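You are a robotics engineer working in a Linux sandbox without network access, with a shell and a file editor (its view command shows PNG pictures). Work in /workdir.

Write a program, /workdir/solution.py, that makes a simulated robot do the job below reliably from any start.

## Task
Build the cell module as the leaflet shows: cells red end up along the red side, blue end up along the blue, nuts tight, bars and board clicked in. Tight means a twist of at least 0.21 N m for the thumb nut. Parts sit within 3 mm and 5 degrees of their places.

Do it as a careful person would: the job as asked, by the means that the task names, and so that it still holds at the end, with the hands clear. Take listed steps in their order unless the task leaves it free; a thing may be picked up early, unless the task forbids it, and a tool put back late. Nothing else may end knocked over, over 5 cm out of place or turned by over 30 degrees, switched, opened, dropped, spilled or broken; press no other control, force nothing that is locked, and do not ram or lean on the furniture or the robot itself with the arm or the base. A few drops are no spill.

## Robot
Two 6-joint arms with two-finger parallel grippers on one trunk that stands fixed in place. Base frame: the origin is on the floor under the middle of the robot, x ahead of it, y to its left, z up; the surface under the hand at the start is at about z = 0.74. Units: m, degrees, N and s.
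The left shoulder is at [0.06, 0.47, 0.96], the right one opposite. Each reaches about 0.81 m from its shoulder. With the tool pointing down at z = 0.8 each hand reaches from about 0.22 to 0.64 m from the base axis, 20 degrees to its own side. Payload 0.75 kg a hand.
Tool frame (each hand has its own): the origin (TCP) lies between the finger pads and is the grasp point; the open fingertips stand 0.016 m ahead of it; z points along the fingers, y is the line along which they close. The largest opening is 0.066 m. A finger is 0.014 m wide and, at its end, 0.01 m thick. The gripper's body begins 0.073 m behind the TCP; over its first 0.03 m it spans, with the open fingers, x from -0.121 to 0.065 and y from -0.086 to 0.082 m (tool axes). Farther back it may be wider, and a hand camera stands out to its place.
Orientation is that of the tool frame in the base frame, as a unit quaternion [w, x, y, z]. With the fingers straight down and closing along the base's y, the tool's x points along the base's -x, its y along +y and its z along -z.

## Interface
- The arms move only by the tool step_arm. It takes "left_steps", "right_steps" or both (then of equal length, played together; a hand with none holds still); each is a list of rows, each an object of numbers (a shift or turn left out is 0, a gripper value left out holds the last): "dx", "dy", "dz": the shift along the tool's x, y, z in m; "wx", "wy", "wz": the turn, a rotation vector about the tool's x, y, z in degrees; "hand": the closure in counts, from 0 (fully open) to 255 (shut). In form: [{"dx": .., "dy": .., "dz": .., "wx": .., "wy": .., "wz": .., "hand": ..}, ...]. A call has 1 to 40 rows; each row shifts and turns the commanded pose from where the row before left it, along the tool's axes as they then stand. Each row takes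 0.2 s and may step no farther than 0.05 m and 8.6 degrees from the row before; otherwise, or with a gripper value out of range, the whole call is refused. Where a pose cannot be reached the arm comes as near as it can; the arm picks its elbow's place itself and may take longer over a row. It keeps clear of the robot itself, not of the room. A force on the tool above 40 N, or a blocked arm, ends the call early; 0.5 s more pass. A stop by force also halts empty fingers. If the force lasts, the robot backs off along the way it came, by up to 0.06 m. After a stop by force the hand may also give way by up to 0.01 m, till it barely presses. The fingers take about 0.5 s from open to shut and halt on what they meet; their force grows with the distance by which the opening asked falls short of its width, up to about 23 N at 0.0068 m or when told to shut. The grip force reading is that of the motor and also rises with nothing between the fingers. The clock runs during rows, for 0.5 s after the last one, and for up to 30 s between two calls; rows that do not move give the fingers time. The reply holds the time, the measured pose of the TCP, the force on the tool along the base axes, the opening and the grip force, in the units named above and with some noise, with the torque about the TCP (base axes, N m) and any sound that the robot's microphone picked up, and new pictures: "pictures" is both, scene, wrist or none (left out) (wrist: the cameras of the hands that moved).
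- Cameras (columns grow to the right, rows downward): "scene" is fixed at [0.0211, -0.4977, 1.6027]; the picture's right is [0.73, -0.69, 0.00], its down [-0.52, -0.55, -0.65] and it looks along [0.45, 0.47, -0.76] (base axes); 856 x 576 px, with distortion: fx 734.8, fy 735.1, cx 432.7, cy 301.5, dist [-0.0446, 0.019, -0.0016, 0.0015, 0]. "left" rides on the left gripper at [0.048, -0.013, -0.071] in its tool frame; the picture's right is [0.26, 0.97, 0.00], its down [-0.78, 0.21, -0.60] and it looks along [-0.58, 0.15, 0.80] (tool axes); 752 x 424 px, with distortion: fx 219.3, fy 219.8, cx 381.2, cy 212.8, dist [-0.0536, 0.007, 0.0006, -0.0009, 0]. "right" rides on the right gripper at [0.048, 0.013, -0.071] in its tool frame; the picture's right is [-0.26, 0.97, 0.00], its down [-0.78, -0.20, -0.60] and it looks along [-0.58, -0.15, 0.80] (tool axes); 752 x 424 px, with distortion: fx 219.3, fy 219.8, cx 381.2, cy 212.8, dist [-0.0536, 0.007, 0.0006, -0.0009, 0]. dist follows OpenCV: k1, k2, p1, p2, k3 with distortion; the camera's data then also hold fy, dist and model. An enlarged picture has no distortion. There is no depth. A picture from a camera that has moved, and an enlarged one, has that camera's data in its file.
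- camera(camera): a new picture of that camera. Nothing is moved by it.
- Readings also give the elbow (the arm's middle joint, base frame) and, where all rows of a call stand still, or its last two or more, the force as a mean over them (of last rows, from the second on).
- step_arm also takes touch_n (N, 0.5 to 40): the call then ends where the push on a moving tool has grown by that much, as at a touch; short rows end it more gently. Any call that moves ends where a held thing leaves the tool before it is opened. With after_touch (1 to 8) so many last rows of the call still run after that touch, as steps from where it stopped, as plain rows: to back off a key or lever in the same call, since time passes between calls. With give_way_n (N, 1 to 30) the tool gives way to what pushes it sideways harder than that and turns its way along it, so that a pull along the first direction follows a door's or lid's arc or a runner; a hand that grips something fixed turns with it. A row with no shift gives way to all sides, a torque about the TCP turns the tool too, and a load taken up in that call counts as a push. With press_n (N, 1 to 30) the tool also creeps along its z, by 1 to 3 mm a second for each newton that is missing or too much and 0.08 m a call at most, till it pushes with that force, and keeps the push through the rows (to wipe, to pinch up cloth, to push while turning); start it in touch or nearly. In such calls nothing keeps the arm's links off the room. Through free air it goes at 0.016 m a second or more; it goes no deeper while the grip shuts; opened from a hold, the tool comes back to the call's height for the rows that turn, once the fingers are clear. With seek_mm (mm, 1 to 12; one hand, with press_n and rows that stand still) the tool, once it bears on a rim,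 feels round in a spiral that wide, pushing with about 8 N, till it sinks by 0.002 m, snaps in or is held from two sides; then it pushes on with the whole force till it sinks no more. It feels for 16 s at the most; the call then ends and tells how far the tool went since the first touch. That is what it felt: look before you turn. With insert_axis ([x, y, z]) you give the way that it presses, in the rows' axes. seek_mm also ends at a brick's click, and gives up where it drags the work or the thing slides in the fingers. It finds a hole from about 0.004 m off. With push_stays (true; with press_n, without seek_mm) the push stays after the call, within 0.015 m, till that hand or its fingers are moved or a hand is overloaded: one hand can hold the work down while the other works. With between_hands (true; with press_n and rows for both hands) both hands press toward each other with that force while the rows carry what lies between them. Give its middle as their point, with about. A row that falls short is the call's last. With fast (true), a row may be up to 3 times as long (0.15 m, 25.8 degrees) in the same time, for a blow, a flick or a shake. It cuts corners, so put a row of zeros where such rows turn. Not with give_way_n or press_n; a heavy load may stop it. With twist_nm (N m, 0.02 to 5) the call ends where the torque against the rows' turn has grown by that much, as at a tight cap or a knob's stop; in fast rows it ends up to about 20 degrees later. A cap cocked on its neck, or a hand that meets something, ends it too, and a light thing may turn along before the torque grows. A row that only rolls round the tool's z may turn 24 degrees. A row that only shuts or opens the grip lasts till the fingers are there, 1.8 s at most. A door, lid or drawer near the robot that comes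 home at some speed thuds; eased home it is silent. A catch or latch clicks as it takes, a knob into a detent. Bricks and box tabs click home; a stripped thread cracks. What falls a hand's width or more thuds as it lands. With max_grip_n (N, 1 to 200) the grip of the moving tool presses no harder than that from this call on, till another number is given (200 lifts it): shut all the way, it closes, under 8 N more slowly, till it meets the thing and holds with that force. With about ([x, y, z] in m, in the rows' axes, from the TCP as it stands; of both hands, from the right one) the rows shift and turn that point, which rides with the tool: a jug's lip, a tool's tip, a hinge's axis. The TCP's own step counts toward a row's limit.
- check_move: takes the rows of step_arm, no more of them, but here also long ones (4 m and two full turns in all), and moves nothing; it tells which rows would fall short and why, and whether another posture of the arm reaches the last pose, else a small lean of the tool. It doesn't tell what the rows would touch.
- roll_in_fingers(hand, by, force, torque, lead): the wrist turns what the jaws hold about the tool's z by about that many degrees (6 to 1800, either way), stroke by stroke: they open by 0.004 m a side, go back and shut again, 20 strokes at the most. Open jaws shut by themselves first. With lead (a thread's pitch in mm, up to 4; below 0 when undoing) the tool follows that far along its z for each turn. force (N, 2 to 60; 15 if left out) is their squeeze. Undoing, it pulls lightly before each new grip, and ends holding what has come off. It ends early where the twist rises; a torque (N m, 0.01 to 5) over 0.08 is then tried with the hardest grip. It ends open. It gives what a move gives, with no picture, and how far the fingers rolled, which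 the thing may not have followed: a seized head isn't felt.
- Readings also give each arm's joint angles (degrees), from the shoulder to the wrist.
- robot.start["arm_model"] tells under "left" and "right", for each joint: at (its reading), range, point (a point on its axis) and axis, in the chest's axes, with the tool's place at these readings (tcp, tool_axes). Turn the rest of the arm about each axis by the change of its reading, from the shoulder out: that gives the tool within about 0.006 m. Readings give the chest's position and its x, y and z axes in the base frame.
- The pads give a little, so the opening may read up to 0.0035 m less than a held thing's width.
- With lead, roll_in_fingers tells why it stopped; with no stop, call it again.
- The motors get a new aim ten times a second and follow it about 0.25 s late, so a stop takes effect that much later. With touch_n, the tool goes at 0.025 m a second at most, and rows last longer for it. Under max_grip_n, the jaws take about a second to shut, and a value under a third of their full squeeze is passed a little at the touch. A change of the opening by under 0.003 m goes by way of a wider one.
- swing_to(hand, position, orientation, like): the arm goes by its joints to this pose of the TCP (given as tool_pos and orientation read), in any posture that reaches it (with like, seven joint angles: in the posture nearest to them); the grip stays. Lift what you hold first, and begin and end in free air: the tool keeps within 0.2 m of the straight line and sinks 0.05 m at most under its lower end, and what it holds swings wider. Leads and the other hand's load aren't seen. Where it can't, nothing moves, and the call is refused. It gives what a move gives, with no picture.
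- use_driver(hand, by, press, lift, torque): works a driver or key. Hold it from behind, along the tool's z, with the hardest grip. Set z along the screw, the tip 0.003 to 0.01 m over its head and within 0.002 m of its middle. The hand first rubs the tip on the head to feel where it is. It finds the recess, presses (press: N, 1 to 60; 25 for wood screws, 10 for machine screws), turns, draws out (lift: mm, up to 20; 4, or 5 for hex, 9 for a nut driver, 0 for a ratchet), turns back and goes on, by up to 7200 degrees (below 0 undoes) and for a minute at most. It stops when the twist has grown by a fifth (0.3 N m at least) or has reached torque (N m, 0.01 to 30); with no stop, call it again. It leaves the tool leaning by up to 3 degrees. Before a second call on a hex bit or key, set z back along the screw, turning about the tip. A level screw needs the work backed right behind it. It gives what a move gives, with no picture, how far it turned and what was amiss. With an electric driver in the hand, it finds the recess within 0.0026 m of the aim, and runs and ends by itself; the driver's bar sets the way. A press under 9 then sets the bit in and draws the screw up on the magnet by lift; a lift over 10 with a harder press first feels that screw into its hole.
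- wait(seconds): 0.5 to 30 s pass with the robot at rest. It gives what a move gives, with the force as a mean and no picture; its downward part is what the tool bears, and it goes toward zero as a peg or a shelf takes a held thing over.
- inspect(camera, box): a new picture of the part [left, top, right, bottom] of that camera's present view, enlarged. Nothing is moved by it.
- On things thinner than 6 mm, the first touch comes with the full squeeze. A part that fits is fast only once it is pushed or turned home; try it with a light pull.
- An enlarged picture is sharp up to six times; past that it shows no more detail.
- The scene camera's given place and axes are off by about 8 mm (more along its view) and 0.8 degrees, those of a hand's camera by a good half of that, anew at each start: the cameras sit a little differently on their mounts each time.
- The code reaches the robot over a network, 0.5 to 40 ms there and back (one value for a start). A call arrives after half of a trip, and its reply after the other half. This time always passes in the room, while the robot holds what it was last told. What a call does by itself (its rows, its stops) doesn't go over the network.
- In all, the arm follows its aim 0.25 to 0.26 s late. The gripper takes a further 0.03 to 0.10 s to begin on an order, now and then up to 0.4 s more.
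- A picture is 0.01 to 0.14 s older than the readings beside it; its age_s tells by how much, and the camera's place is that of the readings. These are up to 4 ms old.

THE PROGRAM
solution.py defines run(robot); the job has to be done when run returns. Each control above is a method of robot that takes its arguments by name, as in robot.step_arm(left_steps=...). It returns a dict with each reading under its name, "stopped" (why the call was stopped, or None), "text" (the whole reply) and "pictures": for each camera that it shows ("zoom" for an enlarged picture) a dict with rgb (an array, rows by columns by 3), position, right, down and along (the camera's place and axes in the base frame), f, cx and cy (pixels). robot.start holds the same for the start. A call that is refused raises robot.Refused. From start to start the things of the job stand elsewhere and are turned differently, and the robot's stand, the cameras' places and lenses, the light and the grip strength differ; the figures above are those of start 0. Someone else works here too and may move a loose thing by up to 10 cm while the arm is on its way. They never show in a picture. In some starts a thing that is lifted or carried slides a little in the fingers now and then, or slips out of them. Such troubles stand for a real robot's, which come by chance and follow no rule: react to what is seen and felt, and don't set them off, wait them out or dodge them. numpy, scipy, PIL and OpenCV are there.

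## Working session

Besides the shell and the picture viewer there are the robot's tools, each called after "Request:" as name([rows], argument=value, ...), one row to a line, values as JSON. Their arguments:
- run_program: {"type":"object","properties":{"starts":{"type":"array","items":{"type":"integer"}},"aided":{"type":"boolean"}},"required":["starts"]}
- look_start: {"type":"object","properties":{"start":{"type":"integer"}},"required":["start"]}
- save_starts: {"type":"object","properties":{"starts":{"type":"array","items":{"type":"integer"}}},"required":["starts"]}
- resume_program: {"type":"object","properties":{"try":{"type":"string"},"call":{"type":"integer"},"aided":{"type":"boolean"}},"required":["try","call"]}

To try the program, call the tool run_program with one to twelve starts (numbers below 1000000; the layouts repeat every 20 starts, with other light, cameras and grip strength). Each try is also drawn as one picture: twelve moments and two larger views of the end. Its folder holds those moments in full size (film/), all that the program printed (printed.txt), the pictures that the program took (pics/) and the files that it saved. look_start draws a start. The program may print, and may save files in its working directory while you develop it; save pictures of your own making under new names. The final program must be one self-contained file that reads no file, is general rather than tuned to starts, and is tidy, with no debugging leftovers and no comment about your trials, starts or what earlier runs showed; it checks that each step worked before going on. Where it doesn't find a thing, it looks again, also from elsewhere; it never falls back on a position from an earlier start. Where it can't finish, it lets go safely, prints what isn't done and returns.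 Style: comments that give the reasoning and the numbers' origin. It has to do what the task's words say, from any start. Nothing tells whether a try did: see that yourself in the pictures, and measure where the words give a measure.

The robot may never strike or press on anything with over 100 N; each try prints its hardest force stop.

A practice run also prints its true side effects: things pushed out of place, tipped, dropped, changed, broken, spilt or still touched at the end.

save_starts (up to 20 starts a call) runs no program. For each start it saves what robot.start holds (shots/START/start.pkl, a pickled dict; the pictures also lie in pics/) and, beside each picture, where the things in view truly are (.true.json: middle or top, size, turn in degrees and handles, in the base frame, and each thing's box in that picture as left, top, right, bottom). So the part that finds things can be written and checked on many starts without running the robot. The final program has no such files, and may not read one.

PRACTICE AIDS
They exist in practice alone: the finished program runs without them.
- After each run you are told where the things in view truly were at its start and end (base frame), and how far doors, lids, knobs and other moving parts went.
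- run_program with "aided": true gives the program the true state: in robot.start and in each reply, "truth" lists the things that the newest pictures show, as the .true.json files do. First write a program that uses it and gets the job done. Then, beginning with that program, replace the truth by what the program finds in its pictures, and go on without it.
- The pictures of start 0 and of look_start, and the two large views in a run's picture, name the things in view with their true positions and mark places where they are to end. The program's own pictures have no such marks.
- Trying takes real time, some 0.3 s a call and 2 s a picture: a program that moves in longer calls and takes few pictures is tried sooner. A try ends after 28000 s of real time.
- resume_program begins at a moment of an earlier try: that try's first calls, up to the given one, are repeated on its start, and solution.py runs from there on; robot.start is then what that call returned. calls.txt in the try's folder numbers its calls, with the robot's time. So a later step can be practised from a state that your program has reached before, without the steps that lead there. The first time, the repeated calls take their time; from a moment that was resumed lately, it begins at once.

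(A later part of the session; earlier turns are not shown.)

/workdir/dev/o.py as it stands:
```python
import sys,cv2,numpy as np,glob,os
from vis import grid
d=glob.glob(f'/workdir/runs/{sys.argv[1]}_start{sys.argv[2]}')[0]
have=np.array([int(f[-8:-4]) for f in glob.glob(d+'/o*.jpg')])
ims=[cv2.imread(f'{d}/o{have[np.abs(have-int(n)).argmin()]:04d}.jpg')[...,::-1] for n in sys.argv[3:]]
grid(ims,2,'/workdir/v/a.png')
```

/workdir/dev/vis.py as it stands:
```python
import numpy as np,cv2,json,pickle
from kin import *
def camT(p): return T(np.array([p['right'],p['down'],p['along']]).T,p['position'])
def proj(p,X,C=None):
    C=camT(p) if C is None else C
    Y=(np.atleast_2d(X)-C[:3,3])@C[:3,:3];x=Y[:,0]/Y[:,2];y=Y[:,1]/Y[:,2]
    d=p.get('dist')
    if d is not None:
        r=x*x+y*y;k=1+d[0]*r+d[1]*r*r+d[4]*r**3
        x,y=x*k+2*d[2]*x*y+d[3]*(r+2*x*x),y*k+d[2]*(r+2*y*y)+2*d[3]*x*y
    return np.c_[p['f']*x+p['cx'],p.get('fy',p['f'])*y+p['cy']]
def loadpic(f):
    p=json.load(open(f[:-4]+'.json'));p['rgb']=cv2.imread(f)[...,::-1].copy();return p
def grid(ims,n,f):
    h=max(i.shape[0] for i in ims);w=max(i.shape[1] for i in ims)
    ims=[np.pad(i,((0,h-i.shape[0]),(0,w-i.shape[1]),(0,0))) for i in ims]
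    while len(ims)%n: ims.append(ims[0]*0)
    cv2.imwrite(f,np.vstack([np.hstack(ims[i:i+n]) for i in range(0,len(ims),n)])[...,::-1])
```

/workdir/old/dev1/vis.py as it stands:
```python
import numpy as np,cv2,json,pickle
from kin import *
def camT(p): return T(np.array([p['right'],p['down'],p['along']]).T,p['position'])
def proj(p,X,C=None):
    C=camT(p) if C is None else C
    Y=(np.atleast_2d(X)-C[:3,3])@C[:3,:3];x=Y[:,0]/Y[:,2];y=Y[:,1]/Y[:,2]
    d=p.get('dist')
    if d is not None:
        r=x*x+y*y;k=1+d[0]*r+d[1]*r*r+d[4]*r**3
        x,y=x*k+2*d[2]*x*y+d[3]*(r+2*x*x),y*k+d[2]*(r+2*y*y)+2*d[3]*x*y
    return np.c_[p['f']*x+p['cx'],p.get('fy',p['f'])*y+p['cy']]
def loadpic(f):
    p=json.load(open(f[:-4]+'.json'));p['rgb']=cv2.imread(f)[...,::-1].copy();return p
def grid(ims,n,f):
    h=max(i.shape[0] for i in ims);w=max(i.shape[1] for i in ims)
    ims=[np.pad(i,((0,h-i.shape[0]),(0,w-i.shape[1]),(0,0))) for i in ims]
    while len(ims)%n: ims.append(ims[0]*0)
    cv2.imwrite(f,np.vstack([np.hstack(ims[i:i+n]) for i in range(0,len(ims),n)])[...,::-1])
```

Request:
run_program(starts=[0,1,3,4,5,6,13,14])

```text
start 0: the program ran to its end; ended at 845 s after 482 calls; force stops 0; side effects: none; picture: runs/020_start0/film.png
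truly, at the start (base frame, m): black cell holder middle [0.356, -0.038, 0.788], turned 84.0 degrees; round cell middle [0.339, 0.288, 0.775], turned 59.0 degrees; round cell middle [0.457, 0.302, 0.78], turned -76.0 degrees; round cell middle [0.469, 0.253, 0.78], turned -76.0 degrees; round cell middle [0.324, 0.088, 0.775], turned -92.0 degrees; round cell middle [0.498, 0.364, 0.78], turned -76.0 degrees; round cell middle [0.51, 0.315, 0.78], turned -76.0 degrees; round cell middle [0.522, 0.267, 0.78], turned -76.0 degrees; round cell middle [0.513, -0.029, 0.775], turned 141.0 degrees; cooling strip middle [0.527, 0.107, 0.762], turned 43.0 degrees; white top holder middle [0.372, -0.243, 0.756], turned -62.0 degrees; thumb nut middle [0.463, -0.114, 0.749], turned 174.0 degrees; red collector bar middle [0.49, -0.405, 0.755], turned 101.0 degrees; thumb nut middle [0.536, -0.279, 0.749], turned -122.0 degrees; blue collector bar middle [0.593, -0.28, 0.755], turned -79.0 degrees; green monitor board middle [0.502, -0.183, 0.764], turned -88.0 degrees
truly, at the end (base frame, m): black cell holder middle [0.357, -0.039, 0.788], turned 84.0 degrees; round cell middle [0.384, -0.002, 0.781], turned 17.0 degrees; round cell middle [0.382, -0.028, 0.781], turned -117.0 degrees; round cell middle [0.38, -0.054, 0.781], turned -96.0 degrees; round cell middle [0.377, -0.079, 0.781], turned 41.0 degrees; round cell middle [0.334, -0.023, 0.781], turned 141.0 degrees; round cell middle [0.332, -0.049, 0.781], turned 120.0 degrees; round cell middle [0.329, -0.075, 0.781], turned 17.0 degrees; round cell middle [0.337, 0.003, 0.781], turned 150.0 degrees; cooling strip middle [0.357, -0.039, 0.768], turned -96.0 degrees; white top holder middle [0.336, -0.302, 0.756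], turned 30.0 degrees; thumb nut middle [0.463, -0.114, 0.749], turned 174.0 degrees; red collector bar middle [0.49, -0.405, 0.755], turned 101.0 degrees; thumb nut middle [0.536, -0.279, 0.749], turned -122.0 degrees; blue collector bar middle [0.593, -0.28, 0.755], turned -79.0 degrees; green monitor board middle [0.502, -0.183, 0.764], turned -88.0 degrees
Stopped the module wasn't where it had been seen
left ['top holder', 'nuts', 'bars', 'board']

start 1: the program ran to its end; ended at 849 s after 483 calls; force stops 0; side effects: none; picture: runs/020_start1/film.png
truly, at the start (base frame, m): black cell holder middle [0.326, 0.051, 0.788], turned -87.0 degrees; round cell middle [0.339, 0.448, 0.775], turned -99.0 degrees; round cell middle [0.352, 0.325, 0.78], turned -90.0 degrees; round cell middle [0.352, 0.275, 0.78], turned -90.0 degrees; round cell middle [0.274, 0.189, 0.775], turned 176.0 degrees; round cell middle [0.538, 0.272, 0.775], turned 90.0 degrees; round cell middle [0.407, 0.325, 0.78], turned -90.0 degrees; round cell middle [0.407, 0.275, 0.78], turned -90.0 degrees; round cell middle [0.41, 0.059, 0.775], turned -147.0 degrees; cooling strip middle [0.561, -0.17, 0.762], turned 160.0 degrees; white top holder middle [0.335, -0.263, 0.756], turned -121.0 degrees; thumb nut middle [0.438, 0.129, 0.749], turned -89.0 degrees; red collector bar middle [0.442, -0.198, 0.755], turned -95.0 degrees; thumb nut middle [0.413, -0.035, 0.749], turned -135.0 degrees; blue collector bar middle [0.53, -0.265, 0.755], turned 83.0 degrees; green monitor board middle [0.495, -0.031, 0.764], turned -96.0 degrees
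truly, at the end (base frame, m): black cell holder middle [0.326, 0.05, 0.788], turned -88.0 degrees; round cell middle [0.302, 0.062, 0.781], turned -176.0 degrees; round cell middle [0.302, 0.036, 0.781], turned -125.0 degrees; round cell middle [0.304, 0.01, 0.781], turned -143.0 degrees; round cell middle [0.35, 0.065, 0.781], turned -143.0 degrees; round cell middle [0.3, 0.088, 0.781], turned 129.0 degrees; round cell middle [0.351, 0.012, 0.781], turned 139.0 degrees; round cell middle [0.35, 0.038, 0.781], turned 116.0 degrees; round cell middle [0.348, 0.09, 0.781], turned 151.0 degrees; cooling strip middle [0.326, 0.05, 0.768], turned -88.0 degrees; white top holder middle [0.4, -0.359, 0.756], turned -180.0 degrees; thumb nut middle [0.438, 0.129, 0.749], turned -89.0 degrees; red collector bar middle [0.442, -0.198, 0.755], turned -95.0 degrees; thumb nut middle [0.413, -0.035, 0.749], turned -135.0 degrees; blue collector bar middle [0.53, -0.265, 0.755], turned 83.0 degrees; green monitor board middle [0.495, -0.031, 0.764], turned -96.0 degrees
Stopped the module wasn't where it had been seen
left ['top holder', 'nuts', 'bars', 'board']

start 3: the program ran to its end; ended at 1048 s after 577 calls; force stops 0; side effects: cm top is still touched; picture: runs/020_start3/film.png
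truly, at the start (base frame, m): black cell holder middle [0.382, -0.172, 0.788], turned -141.0 degrees; round cell middle [0.349, 0.307, 0.775], turned 35.0 degrees; round cell middle [0.375, 0.142, 0.78], turned -109.0 degrees; round cell middle [0.358, 0.094, 0.78], turned -109.0 degrees; round cell middle [0.342, 0.047, 0.78], turned -109.0 degrees; round cell middle [0.424, 0.302, 0.775], turned 104.0 degrees; round cell middle [0.427, 0.123, 0.78], turned -109.0 degrees; round cell middle [0.41, 0.076, 0.78], turned -109.0 degrees; round cell middle [0.596, -0.093, 0.775], turned -16.0 degrees; cooling strip middle [0.55, 0.079, 0.762], turned 3.0 degrees; white top holder middle [0.412, -0.462, 0.756], turned -72.0 degrees; thumb nut middle [0.538, -0.149, 0.749], turned -2.0 degrees; red collector bar middle [0.597, -0.423, 0.755], turned 72.0 degrees; thumb nut middle [0.648, -0.324, 0.749], turned -153.0 degrees; blue collector bar middle [0.441, -0.298, 0.755], turned -177.0 degrees; green monitor board middle [0.612, -0.174, 0.764], turned -53.0 degrees
truly, at the end (base frame, m): black cell holder middle [0.384, -0.17, 0.788], turned -141.0 degrees; round cell middle [0.409, -0.181, 0.781], turned -29.0 degrees; round cell middle [0.429, -0.164, 0.781], turned 180.0 degrees; round cell middle [0.379, -0.144, 0.781], turned -101.0 degrees; round cell middle [0.399, -0.127, 0.781], turned 148.0 degrees; round cell middle [0.368, -0.213, 0.781], turned -103.0 degrees; round cell middle [0.389, -0.197, 0.781], turned 104.0 degrees; round cell middle [0.359, -0.16, 0.781], turned -98.0 degrees; round cell middle [0.339, -0.176, 0.781], turned 14.0 degrees; cooling strip middle [0.384, -0.17, 0.768], turned -141.0 degrees; white top holder middle [0.275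, -0.413, 0.997], turned -167.0 degrees; thumb nut middle [0.538, -0.149, 0.749], turned -2.0 degrees; red collector bar middle [0.597, -0.423, 0.755], turned 72.0 degrees; thumb nut middle [0.648, -0.324, 0.749], turned -153.0 degrees; blue collector bar middle [0.441, -0.298, 0.755], turned -177.0 degrees; green monitor board middle [0.612, -0.174, 0.764], turned -53.0 degrees
Stopped the module wasn't where it had been seen
left ['top holder', 'nuts', 'bars', 'board']

start 4: the program ran to its end; ended at 906 s after 486 calls; force stops 0; side effects: none; picture: runs/020_start4/film.png
truly, at the start (base frame, m): black cell holder middle [0.395, 0.055, 0.788], turned -6.0 degrees; round cell middle [0.349, 0.368, 0.775], turned -115.0 degrees; round cell middle [0.373, 0.316, 0.78], turned -111.0 degrees; round cell middle [0.355, 0.27, 0.78], turned -111.0 degrees; round cell middle [0.338, 0.223, 0.78], turned -111.0 degrees; round cell middle [0.442, 0.344, 0.78], turned -111.0 degrees; round cell middle [0.424, 0.297, 0.78], turned -111.0 degrees; round cell middle [0.407, 0.25, 0.78], turned -111.0 degrees; round cell middle [0.526, 0.12, 0.775], turned -140.0 degrees; cooling strip middle [0.366, -0.08, 0.762], turned 135.0 degrees; white top holder middle [0.384, -0.239, 0.756], turned 81.0 degrees; thumb nut middle [0.457, -0.047, 0.749], turned -96.0 degrees; red collector bar middle [0.549, -0.189, 0.755], turned 157.0 degrees; thumb nut middle [0.655, -0.105, 0.749], turned -146.0 degrees; blue collector bar middle [0.53, -0.361, 0.755], turned 118.0 degrees; green monitor board middle [0.599, 0.033, 0.764], turned -105.0 degrees
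truly, at the end (base frame, m): black cell holder middle [0.396, 0.054, 0.788], turned -6.0 degrees; round cell middle [0.432, 0.026, 0.781], turned -106.0 degrees; round cell middle [0.355, 0.034, 0.781], turned -100.0 degrees; round cell middle [0.381, 0.031, 0.781], turned -48.0 degrees; round cell middle [0.407, 0.029, 0.781], turned -82.0 degrees; round cell middle [0.411, 0.077, 0.781], turned -152.0 degrees; round cell middle [0.386, 0.079, 0.781], turned 137.0 degrees; round cell middle [0.36, 0.082, 0.781], turned -113.0 degrees; round cell middle [0.438, 0.073, 0.781], turned -157.0 degrees; cooling strip middle [0.395, 0.054, 0.768], turned -6.0 degrees; white top holder middle [0.396, 0.054, 0.824], turned -6.0 degrees; thumb nut middle [0.457, -0.047, 0.749], turned -96.0 degrees; red collector bar middle [0.549, -0.189, 0.755], turned 157.0 degrees; thumb nut middle [0.655, -0.105, 0.749], turned -146.0 degrees; blue collector bar middle [0.53, -0.361, 0.755], turned 118.0 degrees; green monitor board middle [0.599, 0.033, 0.764], turned -105.0 degrees
Stopped no nut lies where a hand can take it
left ['nuts', 'bars', 'board']

start 5: the program ran to its end; ended at 982 s after 538 calls; force stops 0; side effects: none; picture: runs/020_start5/film.png
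truly, at the start (base frame, m): black cell holder middle [0.367, -0.1, 0.788], turned -3.0 degrees; round cell middle [0.494, 0.221, 0.775], turned -155.0 degrees; round cell middle [0.355, 0.179, 0.78], turned -90.0 degrees; round cell middle [0.354, 0.129, 0.78], turned -90.0 degrees; round cell middle [0.354, 0.079, 0.78], turned -90.0 degrees; round cell middle [0.552, 0.217, 0.775], turned 34.0 degrees; round cell middle [0.41, 0.179, 0.78], turned -90.0 degrees; round cell middle [0.409, 0.129, 0.78], turned -90.0 degrees; round cell middle [0.488, 0.092, 0.775], turned -2.0 degrees; cooling strip middle [0.575, 0.028, 0.762], turned 117.0 degrees; white top holder middle [0.386, -0.245, 0.756], turned -153.0 degrees; thumb nut middle [0.531, -0.244, 0.749], turned -14.0 degrees; red collector bar middle [0.476, -0.364, 0.755], turned 28.0 degrees; thumb nut middle [0.629, -0.337, 0.749], turned 126.0 degrees; blue collector bar middle [0.537, -0.094, 0.755], turned -75.0 degrees; green monitor board middle [0.605, -0.214, 0.764], turned -83.0 degrees
truly, at the end (base frame, m): black cell holder middle [0.366, -0.099, 0.788], turned -2.0 degrees; round cell middle [0.328, -0.074, 0.781], turned 171.0 degrees; round cell middle [0.353, -0.123, 0.781], turned -168.0 degrees; round cell middle [0.378, -0.123, 0.781], turned -161.0 degrees; round cell middle [0.327, -0.121, 0.781], turned -62.0 degrees; round cell middle [0.381, -0.075, 0.781], turned -60.0 degrees; round cell middle [0.404, -0.124, 0.781], turned -160.0 degrees; round cell middle [0.355, -0.074, 0.781], turned 56.0 degrees; round cell middle [0.406, -0.077, 0.781], turned -48.0 degrees; cooling strip middle [0.367, -0.099, 0.768], turned 178.0 degrees; white top holder middle [0.349, -0.3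, 0.756], turned -150.0 degrees; thumb nut middle [0.531, -0.244, 0.749], turned -14.0 degrees; red collector bar middle [0.476, -0.364, 0.755], turned 28.0 degrees; thumb nut middle [0.629, -0.337, 0.749], turned 126.0 degrees; blue collector bar middle [0.537, -0.094, 0.755], turned -75.0 degrees; green monitor board middle [0.605, -0.214, 0.764], turned -83.0 degrees
Stopped the module wasn't where it had been seen
left ['top holder', 'nuts', 'bars', 'board']

start 6: the program ran to its end; ended at 1119 s after 678 calls; force stops 0; side effects: cm top is still touched; picture: runs/020_start6/film.png
truly, at the start (base frame, m): black cell holder middle [0.441, -0.133, 0.788], turned -92.0 degrees; round cell middle [0.287, 0.273, 0.775], turned -179.0 degrees; round cell middle [0.402, 0.175, 0.78], turned -90.0 degrees; round cell middle [0.402, 0.125, 0.78], turned -90.0 degrees; round cell middle [0.402, 0.075, 0.78], turned -90.0 degrees; round cell middle [0.457, 0.225, 0.78], turned -90.0 degrees; round cell middle [0.457, 0.175, 0.78], turned -90.0 degrees; round cell middle [0.457, 0.125, 0.78], turned -90.0 degrees; round cell middle [0.584, -0.029, 0.775], turned 61.0 degrees; cooling strip middle [0.602, -0.37, 0.762], turned -60.0 degrees; white top holder middle [0.327, -0.322, 0.756], turned -98.0 degrees; thumb nut middle [0.595, -0.263, 0.749], turned -173.0 degrees; red collector bar middle [0.417, -0.368, 0.755], turned -102.0 degrees; thumb nut middle [0.537, -0.122, 0.749], turned 77.0 degrees; blue collector bar middle [0.496, -0.409, 0.755], turned -56.0 degrees; green monitor board middle [0.642, -0.175, 0.764], turned -76.0 degrees
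truly, at the end (base frame, m): black cell holder middle [0.441, -0.133, 0.788], turned -92.0 degrees; round cell middle [0.416, -0.171, 0.781], turned -149.0 degrees; round cell middle [0.467, -0.094, 0.781], turned 140.0 degrees; round cell middle [0.417, -0.145, 0.781], turned -76.0 degrees; round cell middle [0.419, -0.093, 0.781], turned -153.0 degrees; round cell middle [0.465, -0.147, 0.781], turned 137.0 degrees; round cell middle [0.418, -0.119, 0.781], turned -86.0 degrees; round cell middle [0.466, -0.121, 0.781], turned 121.0 degrees; round cell middle [0.464, -0.173, 0.781], turned -36.0 degrees; cooling strip middle [0.442, -0.132, 0.768], turned 88.0 degrees; white top holder middle [0.272, -0.416, 1.006], turned -168.0 degrees; thumb nut middle [0.595, -0.263, 0.749], turned -173.0 degrees; red collector bar middle [0.417, -0.368, 0.755], turned -102.0 degrees; thumb nut middle [0.537, -0.122, 0.749], turned 77.0 degrees; blue collector bar middle [0.496, -0.409, 0.755], turned -56.0 degrees; green monitor board middle [0.642, -0.175, 0.764], turned -76.0 degrees
Stopped the module wasn't where it had been seen
left ['top holder', 'nuts', 'bars', 'board']

start 13: the program ran to its end; ended at 2345 s after 1609 calls; force stops 0; side effects: cm red is still touched; picture: runs/020_start13/film.png
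truly, at the start (base frame, m): black cell holder middle [0.388, 0.059, 0.788], turned -154.0 degrees; round cell middle [0.408, 0.387, 0.775], turned -14.0 degrees; round cell middle [0.402, 0.275, 0.78], turned -90.0 degrees; round cell middle [0.402, 0.225, 0.78], turned -90.0 degrees; round cell middle [0.402, 0.175, 0.78], turned -90.0 degrees; round cell middle [0.585, 0.328, 0.775], turned -92.0 degrees; round cell middle [0.457, 0.275, 0.78], turned -90.0 degrees; round cell middle [0.457, 0.225, 0.78], turned -90.0 degrees; round cell middle [0.532, 0.048, 0.775], turned -47.0 degrees; cooling strip middle [0.615, 0.062, 0.762], turned 112.0 degrees; white top holder middle [0.389, -0.303, 0.756], turned 81.0 degrees; thumb nut middle [0.467, -0.072, 0.749], turned -54.0 degrees; red collector bar middle [0.489, -0.146, 0.755], turned 153.0 degrees; thumb nut middle [0.636, -0.265, 0.749], turned -84.0 degrees; blue collector bar middle [0.627, -0.143, 0.755], turned -174.0 degrees; green monitor board middle [0.603, -0.043, 0.764], turned -85.0 degrees
truly, at the end (base frame, m): black cell holder middle [0.388, 0.064, 0.788], turned -155.0 degrees; round cell middle [0.434, 0.059, 0.781], turned 80.0 degrees; round cell middle [0.39, 0.092, 0.781], turned -26.0 degrees; round cell middle [0.367, 0.08, 0.781], turned -41.0 degrees; round cell middle [0.413, 0.102, 0.781], turned -85.0 degrees; round cell middle [0.343, 0.069, 0.781], turned 133.0 degrees; round cell middle [0.41, 0.048, 0.781], turned 80.0 degrees; round cell middle [0.387, 0.037, 0.781], turned 104.0 degrees; round cell middle [0.363, 0.026, 0.781], turned 10.0 degrees; cooling strip middle [0.389, 0.064, 0.768], turned -155.0 degrees; white top holder middle [0.388, 0.064, 0.824],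 turned -155.0 degrees; thumb nut middle [0.452, 0.094, 0.831], turned 22.0 degrees; red collector bar middle [0.251, 0.414, 1.001], turned -95.0 degrees; thumb nut middle [0.325, 0.034, 0.83], turned -143.0 degrees; blue collector bar middle [0.399, 0.039, 0.836], turned -155.0 degrees; green monitor board middle [0.603, -0.043, 0.764], turned -85.0 degrees
Stopped the red bar wouldn't go in
left ['bars', 'board']

start 14: the program ran to its end; ended at 1464 s after 965 calls; force stops 0; side effects: none; picture: runs/020_start14/film.png
truly, at the start (base frame, m): black cell holder middle [0.378, -0.071, 0.788], turned -45.0 degrees; round cell middle [0.308, 0.355, 0.775], turned 142.0 degrees; round cell middle [0.349, 0.183, 0.78], turned -91.0 degrees; round cell middle [0.347, 0.133, 0.78], turned -91.0 degrees; round cell middle [0.346, 0.084, 0.78], turned -91.0 degrees; round cell middle [0.405, 0.232, 0.78], turned -91.0 degrees; round cell middle [0.404, 0.182, 0.78], turned -91.0 degrees; round cell middle [0.402, 0.132, 0.78], turned -91.0 degrees; round cell middle [0.51, 0.003, 0.775], turned -11.0 degrees; cooling strip middle [0.557, 0.065, 0.762], turned -85.0 degrees; white top holder middle [0.338, -0.402, 0.756], turned -98.0 degrees; thumb nut middle [0.55, -0.074, 0.749], turned 34.0 degrees; red collector bar middle [0.459, -0.275, 0.755], turned 96.0 degrees; thumb nut middle [0.512, -0.232, 0.749], turned 106.0 degrees; blue collector bar middle [0.469, -0.402, 0.755], turned -119.0 degrees; green monitor board middle [0.639, -0.082, 0.764], turned -101.0 degrees
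truly, at the end (base frame, m): black cell holder middle [0.379, -0.072, 0.788], turned -46.0 degrees; round cell middle [0.369, -0.027, 0.781], turned -164.0 degrees; round cell middle [0.335, -0.061, 0.781], turned -112.0 degrees; round cell middle [0.389, -0.116, 0.781], turned 163.0 degrees; round cell middle [0.353, -0.079, 0.781], turned -77.0 degrees; round cell middle [0.424, -0.083, 0.781], turned 10.0 degrees; round cell middle [0.406, -0.065, 0.781], turned 156.0 degrees; round cell middle [0.388, -0.046, 0.781], turned 153.0 degrees; round cell middle [0.371, -0.098, 0.781], turned -13.0 degrees; cooling strip middle [0.379, -0.072, 0.768], turned -46.0 degrees; white top holder middle [0.379, -0.072, 0.824], turned -46.0 degrees; thumb nut middle [0.428, -0.122, 0.83], turned -13.0 degrees; red collector bar middle [0.39, -0.256, 0.747], turned 121.0 degrees; thumb nut middle [0.33, -0.022, 0.83], turned 115.0 degrees; blue collector bar middle [0.469, -0.402, 0.755], turned -119.0 degrees; green monitor board middle [0.639, -0.082, 0.764], turned -101.0 degrees
Stopped the right arm can't reach a pose on its way
left ['bars', 'board']
```

```bash
cd /workdir; dev/S 020 130 12
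```

```text
== 020_start0
399 t=716 TROUBLE the module wasn't where it had been seen
416 t=743 TROUBLE the module wasn't where it had been seen
433 t=769 TROUBLE the module wasn't where it had been seen
450 t=795 TROUBLE the module wasn't where it had been seen
467 t=821 TROUBLE the module wasn't where it had been seen
STOPPED the module wasn't where it had been seen
END ['top holder', 'nuts', 'bars', 'board'] 0 cpu 141
== 020_start1
400 t=718 TROUBLE the module wasn't where it had been seen
417 t=745 TROUBLE the module wasn't where it had been seen
434 t=771 TROUBLE the module wasn't where it had been seen
451 t=798 TROUBLE the module wasn't where it had been seen
468 t=824 TROUBLE the module wasn't where it had been seen
STOPPED the module wasn't where it had been seen
END ['top holder', 'nuts', 'bars', 'board'] 0 cpu 143
== 020_start13
588 t=1002 TROUBLE the nut was no longer where it had been seen
591 t=1008 searched []
  !#958 heard: pop
  !#970 heard: pop
  !#984 heard: pop
  !#995 heard: pop
  !#1008 heard: pop
  !#1020 heard: pop
  !#1034 heard: pop
  !#1045 heard: pop
1160 t=1765 TROUBLE the red bar wouldn't go in
1272 t=1909 TROUBLE the red bar wouldn't go in
== 020_start14
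918 t=1394 TROUBLE the right arm can't reach a pose on its way
927 t=1404 TROUBLE the module wasn't where it had been seen
935 t=1416 TROUBLE the module wasn't where it had been seen
943 t=1426 TROUBLE the module wasn't where it had been seen
950 t=1436 TROUBLE the right arm can't reach a pose on its way
STOPPED the right arm can't reach a pose on its way
END ['bars', 'board'] 0 cpu 207
== 020_start3
69 t=228 searched []
100 t=292 TROUBLE the strip was no longer where it had been seen
507 t=928 TROUBLE the module wasn't where it had been seen
524 t=956 TROUBLE the module wasn't where it had been seen
541 t=984 TROUBLE the module wasn't where it had been seen
558 t=1012 TROUBLE the module wasn't where it had been seen
575 t=1040 TROUBLE the module wasn't where it had been seen
STOPPED the module wasn't where it had been seen
END ['top holder', 'nuts', 'bars', 'board'] 0 cpu 171
== 020_start4
483 t=854 TROUBLE no nut lies where a hand can take it
484 t=867 TROUBLE no nut lies where a hand can take it
484 t=867 TROUBLE no nut lies where a hand can take it
484 t=867 TROUBLE no nut lies where a hand can take it
484 t=867 TROUBLE no nut lies where a hand can take it
STOPPED no nut lies where a hand can take it
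END ['nuts', 'bars', 'board'] 0 cpu 201
== 020_start5
454 t=837 TROUBLE the module wasn't where it had been seen
471 t=868 TROUBLE the module wasn't where it had been seen
488 t=897 TROUBLE the module wasn't where it had been seen
505 t=927 TROUBLE the module wasn't where it had been seen
522 t=957 TROUBLE the module wasn't where it had been seen
STOPPED the module wasn't where it had been seen
END ['top holder', 'nuts', 'bars', 'board'] 0 cpu 167
== 020_start6
124 t=203 TROUBLE the strip wouldn't go in
608 t=1003 TROUBLE the module wasn't where it had been seen
625 t=1030 TROUBLE the module wasn't where it had been seen
642 t=1056 TROUBLE the module wasn't where it had been seen
659 t=1083 TROUBLE the module wasn't where it had been seen
676 t=1110 TROUBLE the module wasn't where it had been seen
STOPPED the module wasn't where it had been seen
END ['top holder', 'nuts', 'bars', 'board'] 0 cpu 176
```

```bash
cd /workdir; grep -A14 "fetch top" runs/020_start0/log.txt | cut -c1-230; echo; grep -A16 "fetch top" runs/020_start4/log.txt | cut -c1-230; python dev/o.py 020 0 392 396 398 400
```

```text
370 t=659 fetch top right 0 cost 0.3836 (376.1 -240.9 756.0)
380 t=683 took top [-0.5 -0.8 -1.1|0.2 0.1 0.1] 0.0138
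   look#382 1 top=0.95/0.95/0.4 
CHECKPOINT 382
382 t=685 deliver right 0 0.09492 inf
   look#386 3 top=0.76/0.79/0.4 
399 t=716 TROUBLE the module wasn't where it had been seen
400 t=717 deliver right 0 0.09495 inf
   look#403 3 top=0.75/0.81/0.4 
416 t=743 TROUBLE the module wasn't where it had been seen
417 t=744 deliver right 0 0.09496 inf
   look#420 3 top=0.72/0.81/0.4 
433 t=769 TROUBLE the module wasn't where it had been seen
434 t=770 deliver right 0 0.09497 inf
   look#437 3 top=0.71/0.80/0.4 

447 t=798 fetch top right 16 cost 3.083 (385.3 -239.9 755.8)
   look#452 3 cell=0.53/0.66/0.4 cell=0.69/0.80/0.3 
457 t=824 took top [0.1 -0.2 -0.6|0.1 0.1 -0.4] 0.0509
   look#459 1 top=0.69/0.67/0.7 
CHECKPOINT 459
459 t=826 deliver right 16 2.339 inf
   look#463 9 top=0.66/0.63/0.7 
   look#465 9 top=0.65/0.64/0.7 
466 t=840 above [-0.2 0.2 24.3|0.0 0.0 -0.1]
477 t=849 sunk [-1.4 0.2 -0.2|0.0 -0.4 -0.1] 0
   look#479 4 top=0.68/0.68/0.7 
479 t=850 seen [0.1 -0.6 0.0|0.3 -0.1 -0.1]
483 t=854 left [0.1 -0.2 -0.1|0.1 -0.1 0.0] verdict 3 0
CHECKPOINT 483
483 t=854 TROUBLE no nut lies where a hand can take it
484 t=867 TROUBLE no nut lies where a hand can take it
484 t=867 TROUBLE no nut lies where a hand can take it
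```

View /workdir/v/a.png

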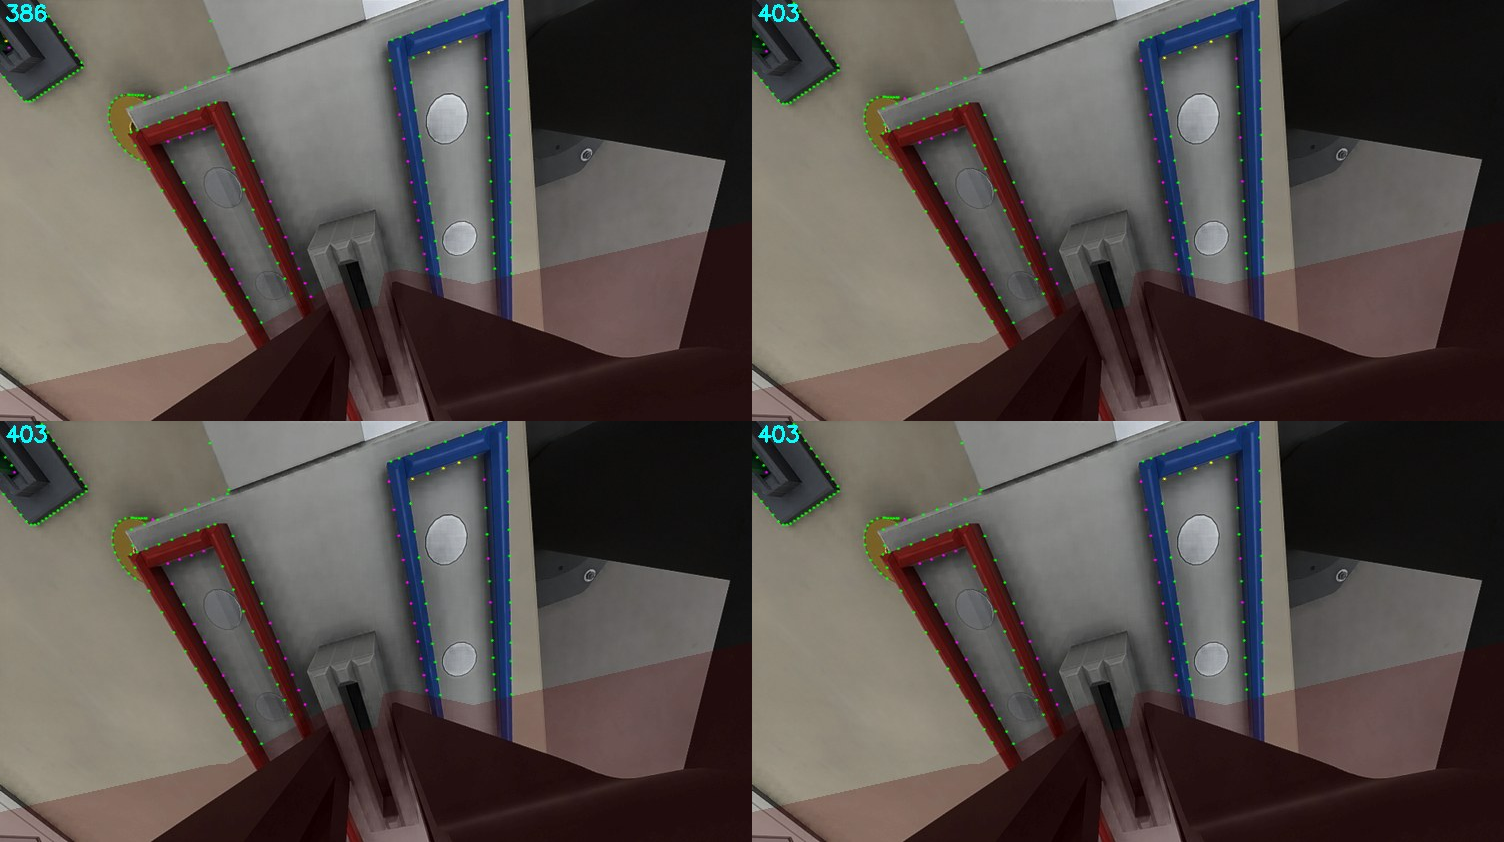

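```bash
cd /workdir; python dev/o.py 020 4 463 465 479 483; cp v/a.png v/b.png; grep -A8 "fetch top" runs/020_start14/log.txt | cut -c1-200; dev/L 020 14 420 | sed -n '/fetch nut/,$p' | grep -v "^[0-9]* t=[0-9]* grip" | tail -62
```

```text
404 t=698 fetch top right 0 cost 0.4205 (329.5 -410.7 755.9)
413 t=717 took top [1.0 -0.8 -0.3|0.2 0.2 0.1] 0.0502
   look#415 1 top=0.96/0.87/0.6 
CHECKPOINT 415
415 t=718 deliver right 0 0.3318 inf
   look#419 4 top=0.90/0.79/0.6 
   look#421 4 top=0.92/0.82/0.6 
422 t=733 above [0.3 -1.5 26.1|-0.2 0.0 0.3]
433 t=741 sunk [-0.1 0.7 -0.0|0.3 -0.1 -0.1] 0
844 t=1306 slid? [-0.5 -0.2 0.0|0.2 -5.6 0.2]
845 t=1308 above [0.4 -0.1 9.7|0.0 -0.1 0.1]
853 t=1316 sunk [-0.2 0.6 -0.9|0.4 -0.1 0.2] 0
855 t=1317 slid? [-0.5 -0.2 0.0|0.2 -5.6 0.2]
855 t=1317 seen [0.1 0.3 -0.1|0.4 -0.1 0.3]
   look#858 3 red bar=0.84/0.96/0.4 
859 t=1325 above [0.1 -1.1 7.7|-0.3 0.1 0.1]
865 t=1332 sunk [-0.1 1.1 1.2|0.4 -1.1 -0.2] 0
   look#867 1 top=0.36/0.89/0.2 red bar=0.50/0.92/0.5 
867 t=1332 seen [0.2 -0.5 2.2|4.8 -1.8 -2.5]
   look#870 1 red bar=0.49/0.96/0.5 
871 t=1338 above [-0.1 -0.5 7.7|-0.2 -0.4 0.0]
877 t=1345 sunk [0.0 0.6 0.7|0.3 -1.5 -0.2] 0
   look#879 0 red bar=0.17/0.90/0.5 
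879 t=1346 slid? [-1.3 0.6 0.5|2.8 -30.4 2.5]
879 t=1346 seen [0.5 0.1 1.2|0.3 -1.5 -0.2]
   look#882 1 red bar=0.41/0.87/0.5 red bar=0.77/0.97/0.5 
883 t=1352 above [-0.1 -2.0 2.8|-0.9 -0.0 -0.2]
888 t=1358 sunk [0.3 0.5 -0.5|0.5 -1.5 0.1] 0
890 t=1359 slid? [-1.0 -0.0 1.4|3.8 -24.2 2.4]
890 t=1359 seen [0.3 0.0 0.4|0.5 -1.6 -0.0]
   look#893 1 red bar=0.41/0.90/0.5 red bar=0.45/0.92/0.5 
894 t=1366 above [0.3 -0.5 12.0|0.0 -0.0 -0.4]
899 t=1372 sunk [-0.6 1.4 8.1|0.3 -1.5 0.5] 0
   look#901 0 red bar=0.38/0.78/0.6 
901 t=1373 slid? [3.1 0.9 0.2|6.7 -26.0 3.7]
901 t=1373 seen [-0.1 1.6 11.6|0.2 -1.6 0.5]
   look#904 1 red bar=0.35/0.78/0.6 red bar=0.50/0.87/0.6 
905 t=1379 above [-0.8 -0.4 9.6|1.9 0.4 0.1]
912 t=1387 sunk [0.0 0.4 1.3|0.1 -1.5 -0.1] 0
   look#914 1 red bar=0.43/0.84/0.6 
914 t=1387 slid? [1.2 -0.8 3.9|5.2 -36.6 3.4]
914 t=1387 seen [1.1 -0.6 5.8|6.6 -1.4 0.1]
   look#917 1 red bar=0.60/0.92/0.6 red bar=0.31/0.78/0.7 
917 t=1392 slid? [-2.7 -0.4 -1.9|3.5 -49.1 4.4]
918 t=1394 above [-0.6 7.1 9.8|20.3 2.2 -0.2]
918 t=1394 TROUBLE the right arm can't reach a pose on its way
920 t=1397 deliver right 0 0.4536 inf
   look#923 0 red bar=0.64/0.92/0.7 red bar=0.39/0.95/0.6 
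923 t=1399 slid? [-2.7 -0.4 -1.9|3.5 -49.1 4.4]
   look#927 6 red bar=0.43/0.89/0.6 red bar=0.61/0.89/0.6 
927 t=1404 TROUBLE the module wasn't where it had been seen
928 t=1407 deliver right 0 0.4543 inf
   look#931 0 red bar=0.36/0.90/0.6 
931 t=1411 slid? [-2.4 0.3 -3.8|3.4 -52.0 4.6]
   look#935 6 red bar=0.17/0.87/0.6 red bar=0.59/0.86/0.6 
935 t=1416 TROUBLE the module wasn't where it had been seen
936 t=1418 deliver right 0 0.4544 inf
   look#939 0 red bar=0.34/0.95/0.6 
939 t=1422 slid? [-2.5 0.4 -3.9|3.8 -52.5 4.7]
   look#943 6 red bar=0.32/0.90/0.6 red bar=0.57/0.90/0.6 
943 t=1426 TROUBLE the module wasn't where it had been seen
944 t=1428 deliver right 0 0.4546 inf
   look#947 2 red bar=0.41/0.96/0.6 
   look#949 1 red bar=0.22/0.99/0.6 
949 t=1434 slid? [-2.3 0.2 -3.8|3.3 -50.8 5.1]
950 t=1436 above [-2.4 5.8 8.7|21.6 2.8 -0.6]
950 t=1436 TROUBLE the right arm can't reach a pose on its way
STOPPED the right arm can't reach a pose on its way
   look#955 2 red bar=0.44/0.90/0.6 red bar=0.58/0.94/0.5 
   bare 1 0
END ['bars', 'board'] 0 cpu 207
```

View /workdir/v/b.png

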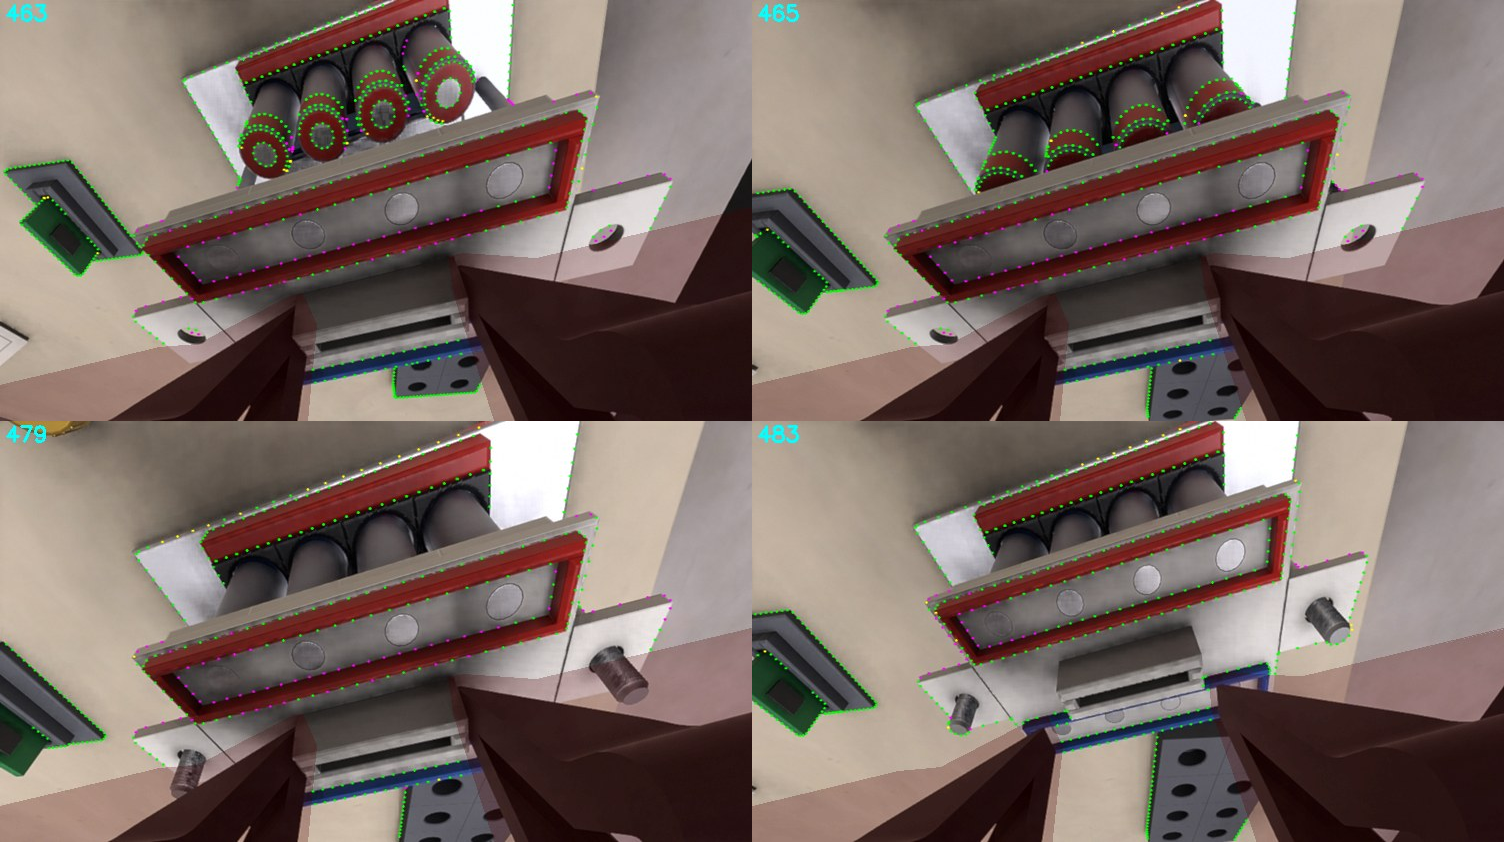

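```bash
cd /workdir; dev/L 020 14 200 | sed -n '/fetch red bar/,$p' | head -22;  awk '/#83[2-9]|#84[0-9]|#85[0-4]/' runs/020_start14/spy.txt | cut -c1-130; echo; dev/L 020 13 200 | sed -n '/fetch red bar/,$p' | head -24; awk '/#95[0-9]|#96[0-9]|#97[0-1]/' runs/020_start13/spy.txt | cut -c1-130
```

```text
827 t=1279 fetch red bar right 0 cost 0.4511 (454.7 -283.6 755.0)
836 t=1295 took red bar [0.4 0.1 0.6|-0.2 -0.0 0.1] 0.0115
   look#838 2 red bar=0.97/0.99/0.4 
838 t=1296 deliver right 0 0.4447 inf
   look#842 3 red bar=0.87/1.01/0.4 
844 t=1306 slid? [-0.5 -0.2 0.0|0.2 -5.6 0.2]
845 t=1308 above [0.4 -0.1 9.7|0.0 -0.1 0.1]
853 t=1316 sunk [-0.2 0.6 -0.9|0.4 -0.1 0.2] 0
855 t=1317 slid? [-0.5 -0.2 0.0|0.2 -5.6 0.2]
855 t=1317 seen [0.1 0.3 -0.1|0.4 -0.1 0.3]
   look#858 3 red bar=0.84/0.96/0.4 
859 t=1325 above [0.1 -1.1 7.7|-0.3 0.1 0.1]
865 t=1332 sunk [-0.1 1.1 1.2|0.4 -1.1 -0.2] 0
   look#867 1 top=0.36/0.89/0.2 red bar=0.50/0.92/0.5 
867 t=1332 seen [0.2 -0.5 2.2|4.8 -1.8 -2.5]
   look#870 1 red bar=0.49/0.96/0.5 
871 t=1338 above [-0.1 -0.5 7.7|-0.2 -0.4 0.0]
877 t=1345 sunk [0.0 0.6 0.7|0.3 -1.5 -0.2] 0
   look#879 0 red bar=0.17/0.90/0.5 
879 t=1346 slid? [-1.3 0.6 0.5|2.8 -30.4 2.5]
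879 t=1346 seen [0.5 0.1 1.2|0.3 -1.5 -0.2]
   look#882 1 red bar=0.41/0.87/0.5 red bar=0.77/0.97/0.5 
  #832 t=1291 step_arm r 8  [0.4608, -0.2758, 0.8019] F [-1.6, -0.1, 3.7] w 0.0261 
  #834 t=1293 step_arm r 5  [0.4616, -0.2755, 0.7767] F [1.8, 1.9, 4.7] w 0.0261 
  #835 t=1294 step_arm r 3  [0.4615, -0.276, 0.769] F [-0.2, -0.4, 5.7] w 0.0259 
  #836 t=1295 step_arm r 1  [0.462, -0.2757, 0.7691] F [3.7, 1.7, 8.0] w 0.0115 
  #837 t=1296 step_arm r 5  [0.4631, -0.2747, 0.7983] F [0.9, 0.7, -8.8] w 0.0115 
  #839 t=1300 step_arm r 10  [0.461, -0.2734, 0.9489] F [1.7, 1.7, -7.7] w 0.0115 
  #840 t=1302 step_arm r 11  [0.3577, -0.0878, 0.9503] F [-10.0, -12.8, -4.4] w 0.0115 
  #841 t=1304 step_arm r 4  [0.3592, -0.0868, 0.8951] F [1.6, 1.2, 3.8] w 0.0115 
  #843 t=1306 step_arm r 3  [0.3617, -0.0861, 0.8673] F [1.9, 1.8, 3.9] w 0.0115 
  #845 t=1308 step_arm r 3  [0.3603, -0.0866, 0.8594] F [-1.0, -2.2, 2.4] w 0.0115 
  #846 t=1309 step_arm r 1  [0.3605, -0.0868, 0.8555] F [0.1, 0.5, 3.3] w 0.0115 
  #847 t=1309 step_arm r 1  [0.3603, -0.0865, 0.8529] F [1.6, 1.3, 3.6] w 0.0115 
  #848 t=1310 step_arm r 1  [0.3602, -0.086, 0.8514] F [-0.5, -0.6, 4.7] w 0.0115 
  #849 t=1311 step_arm r 1  [0.3605, -0.0859, 0.85] F [-2.8, -3.2, 7.6] w 0.0115 
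  #850 t=1312 step_arm r 1  [0.3606, -0.0858, 0.8499] F [-1.2, -2.6, 10.3] w 0.0115 
  #851 t=1313 step_arm r 3  [0.3605, -0.0858, 0.8498] F [-5.4, -7.3, 9.8] w 0.0115 
  #852 t=1314 step_arm r 5  [0.3607, -0.0857, 0.8496] F [5.1, 5.4, 19.7] w 0.0115 
  #853 t=1316 step_arm r 8  [0.3603, -0.0859, 0.8489] F [1.0, 1.4, 25.7] w 0.0115 
  #854 t=1317 step_arm r 1  [0.3602, -0.086, 0.8496] F [1.1, 0.5, 1.5] w 0.0115 

907 t=1407 fetch red bar right 24 cost 4.994 (497.4 -142.6 755.0)
917 t=1431 took red bar [-1.3 -0.7 -0.4|0.2 -0.0 0.0] 0.0114
   look#919 1 red bar=1.00/0.96/0.5 
919 t=1432 deliver right 24 4.718 7.956
   look#923 3 red bar=1.00/0.97/0.5 
   look#925 4 red bar=0.99/0.98/0.5 
926 t=1448 above [0.8 -1.0 8.8|-0.2 -0.1 0.0]
  !#930 heard: snap
930 t=1451 sunk [0.7 -2.4 -0.7|-0.2 0.2 0.4] 1
934 t=1454 left [-0.2 0.0 -0.1|0.5 0.0 0.0] verdict 3 1
934 t=1454 fetch blue bar right 24 cost 7.172 (636.4 -139.6 755.2)
   look#938 4 leaflet=0.58/0.83/0.8 
943 t=1471 took blue bar [0.4 0.5 0.1|-0.1 0.1 0.1] 0.0114
   look#945 1 blue bar=1.00/0.98/0.6 
945 t=1473 deliver right 24 4.775 7.866
   look#949 5 blue bar=0.99/1.00/0.5 nut=0.67/0.88/1.0 cell=0.00/0.99/0.2 
   look#951 4 blue bar=0.94/1.00/0.5 cell=0.00/0.45/0.2 
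952 t=1487 above [0.9 1.6 8.7|0.5 -0.4 0.1]
  !#956 heard: snap
956 t=1491 sunk [2.0 0.4 -0.9|0.8 -0.1 0.4] 1
  !#958 heard: pop
   look#960 4 nut=0.63/0.88/1.0 cell=0.00/0.99/0.2 
960 t=1494 left [0.2 -0.1 -0.1|0.4 -0.1 0.0] verdict 3 1
960 t=1494 fetch blue bar left 0 cost 5.127 (409.0 41.2 836.4)
  #950 t=1485 step_arm r 3  [0.4066, 0.0354, 0.8719] F [0.5, 1.9, 4.2] w 0.0114 
  #952 t=1487 step_arm r 3  [0.4054, 0.034, 0.8603] F [-10.1, -11.7, 0.9] w 0.0114 
  #953 t=1488 step_arm r 1  [0.4061, 0.0363, 0.8591] F [14.0, 18.9, -2.9] w 0.0114 
  #954 t=1489 step_arm r 1  [0.4046, 0.0367, 0.8572] F [-12.4, -16.0, 4.3] w 0.0115 
  #955 t=1490 step_arm r 1  [0.4039, 0.037, 0.8556] F [-8.7, -11.9, 5.2] w 0.0115 
  #956 t=1491 step_arm r 3  [0.4036, 0.0345, 0.8507] F [4.3, 6.6, 4.3] w 0.0115 heard: snap
  #957 t=1492 step_arm r 1  [0.4035, 0.0341, 0.8504] F [-5.1, -8.5, 7.1] w 0.0115 
  #958 t=1493 step_arm r 1  [0.4037, 0.0343, 0.8509] F [-7.6, -9.1, -2.5] w 0.0189 heard: pop
  #959 t=1494 step_arm r 6  [0.4033, 0.0344, 0.8848] F [1.7, 2.3, -6.9] w 0.0189 
  #961 t=1500 step_arm r 5  [0.4031, 0.0361, 0.9512] F [-16.0, -20.1, -5.6] w 0.0189 
  #962 t=1508 step_arm r 40  [0.2583, -0.4198, 1.0254] F [7.1, 2.4, 3.8] w 0.0189 
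  #963 t=1516 step_arm l 37  [0.4022, 0.0411, 0.9522] F [-16.7, 19.7, -7.1] w 0.0657 
  #965 t=1520 step_arm l 8  [0.4015, 0.0409, 0.8828] F [4.0, -3.8, 4.5] w 0.0256 
  #967 t=1522 step_arm l 5  [0.4026, 0.0392, 0.8583] F [2.9, -2.9, 5.3] w 0.0256 
  #968 t=1523 step_arm l 3  [0.4021, 0.0392, 0.851] F [2.3, -3.7, 4.7] w 0.0256 
  #969 t=1524 step_arm l 1  [0.4022, 0.0392, 0.8505] F [-6.8, 10.8, 15.3] w 0.012 heard: snap
  #970 t=1526 step_arm l 5  [0.4021, 0.0394, 0.8775] F [3.8, -4.8, -6.6] w 0.0119 heard: pop
```

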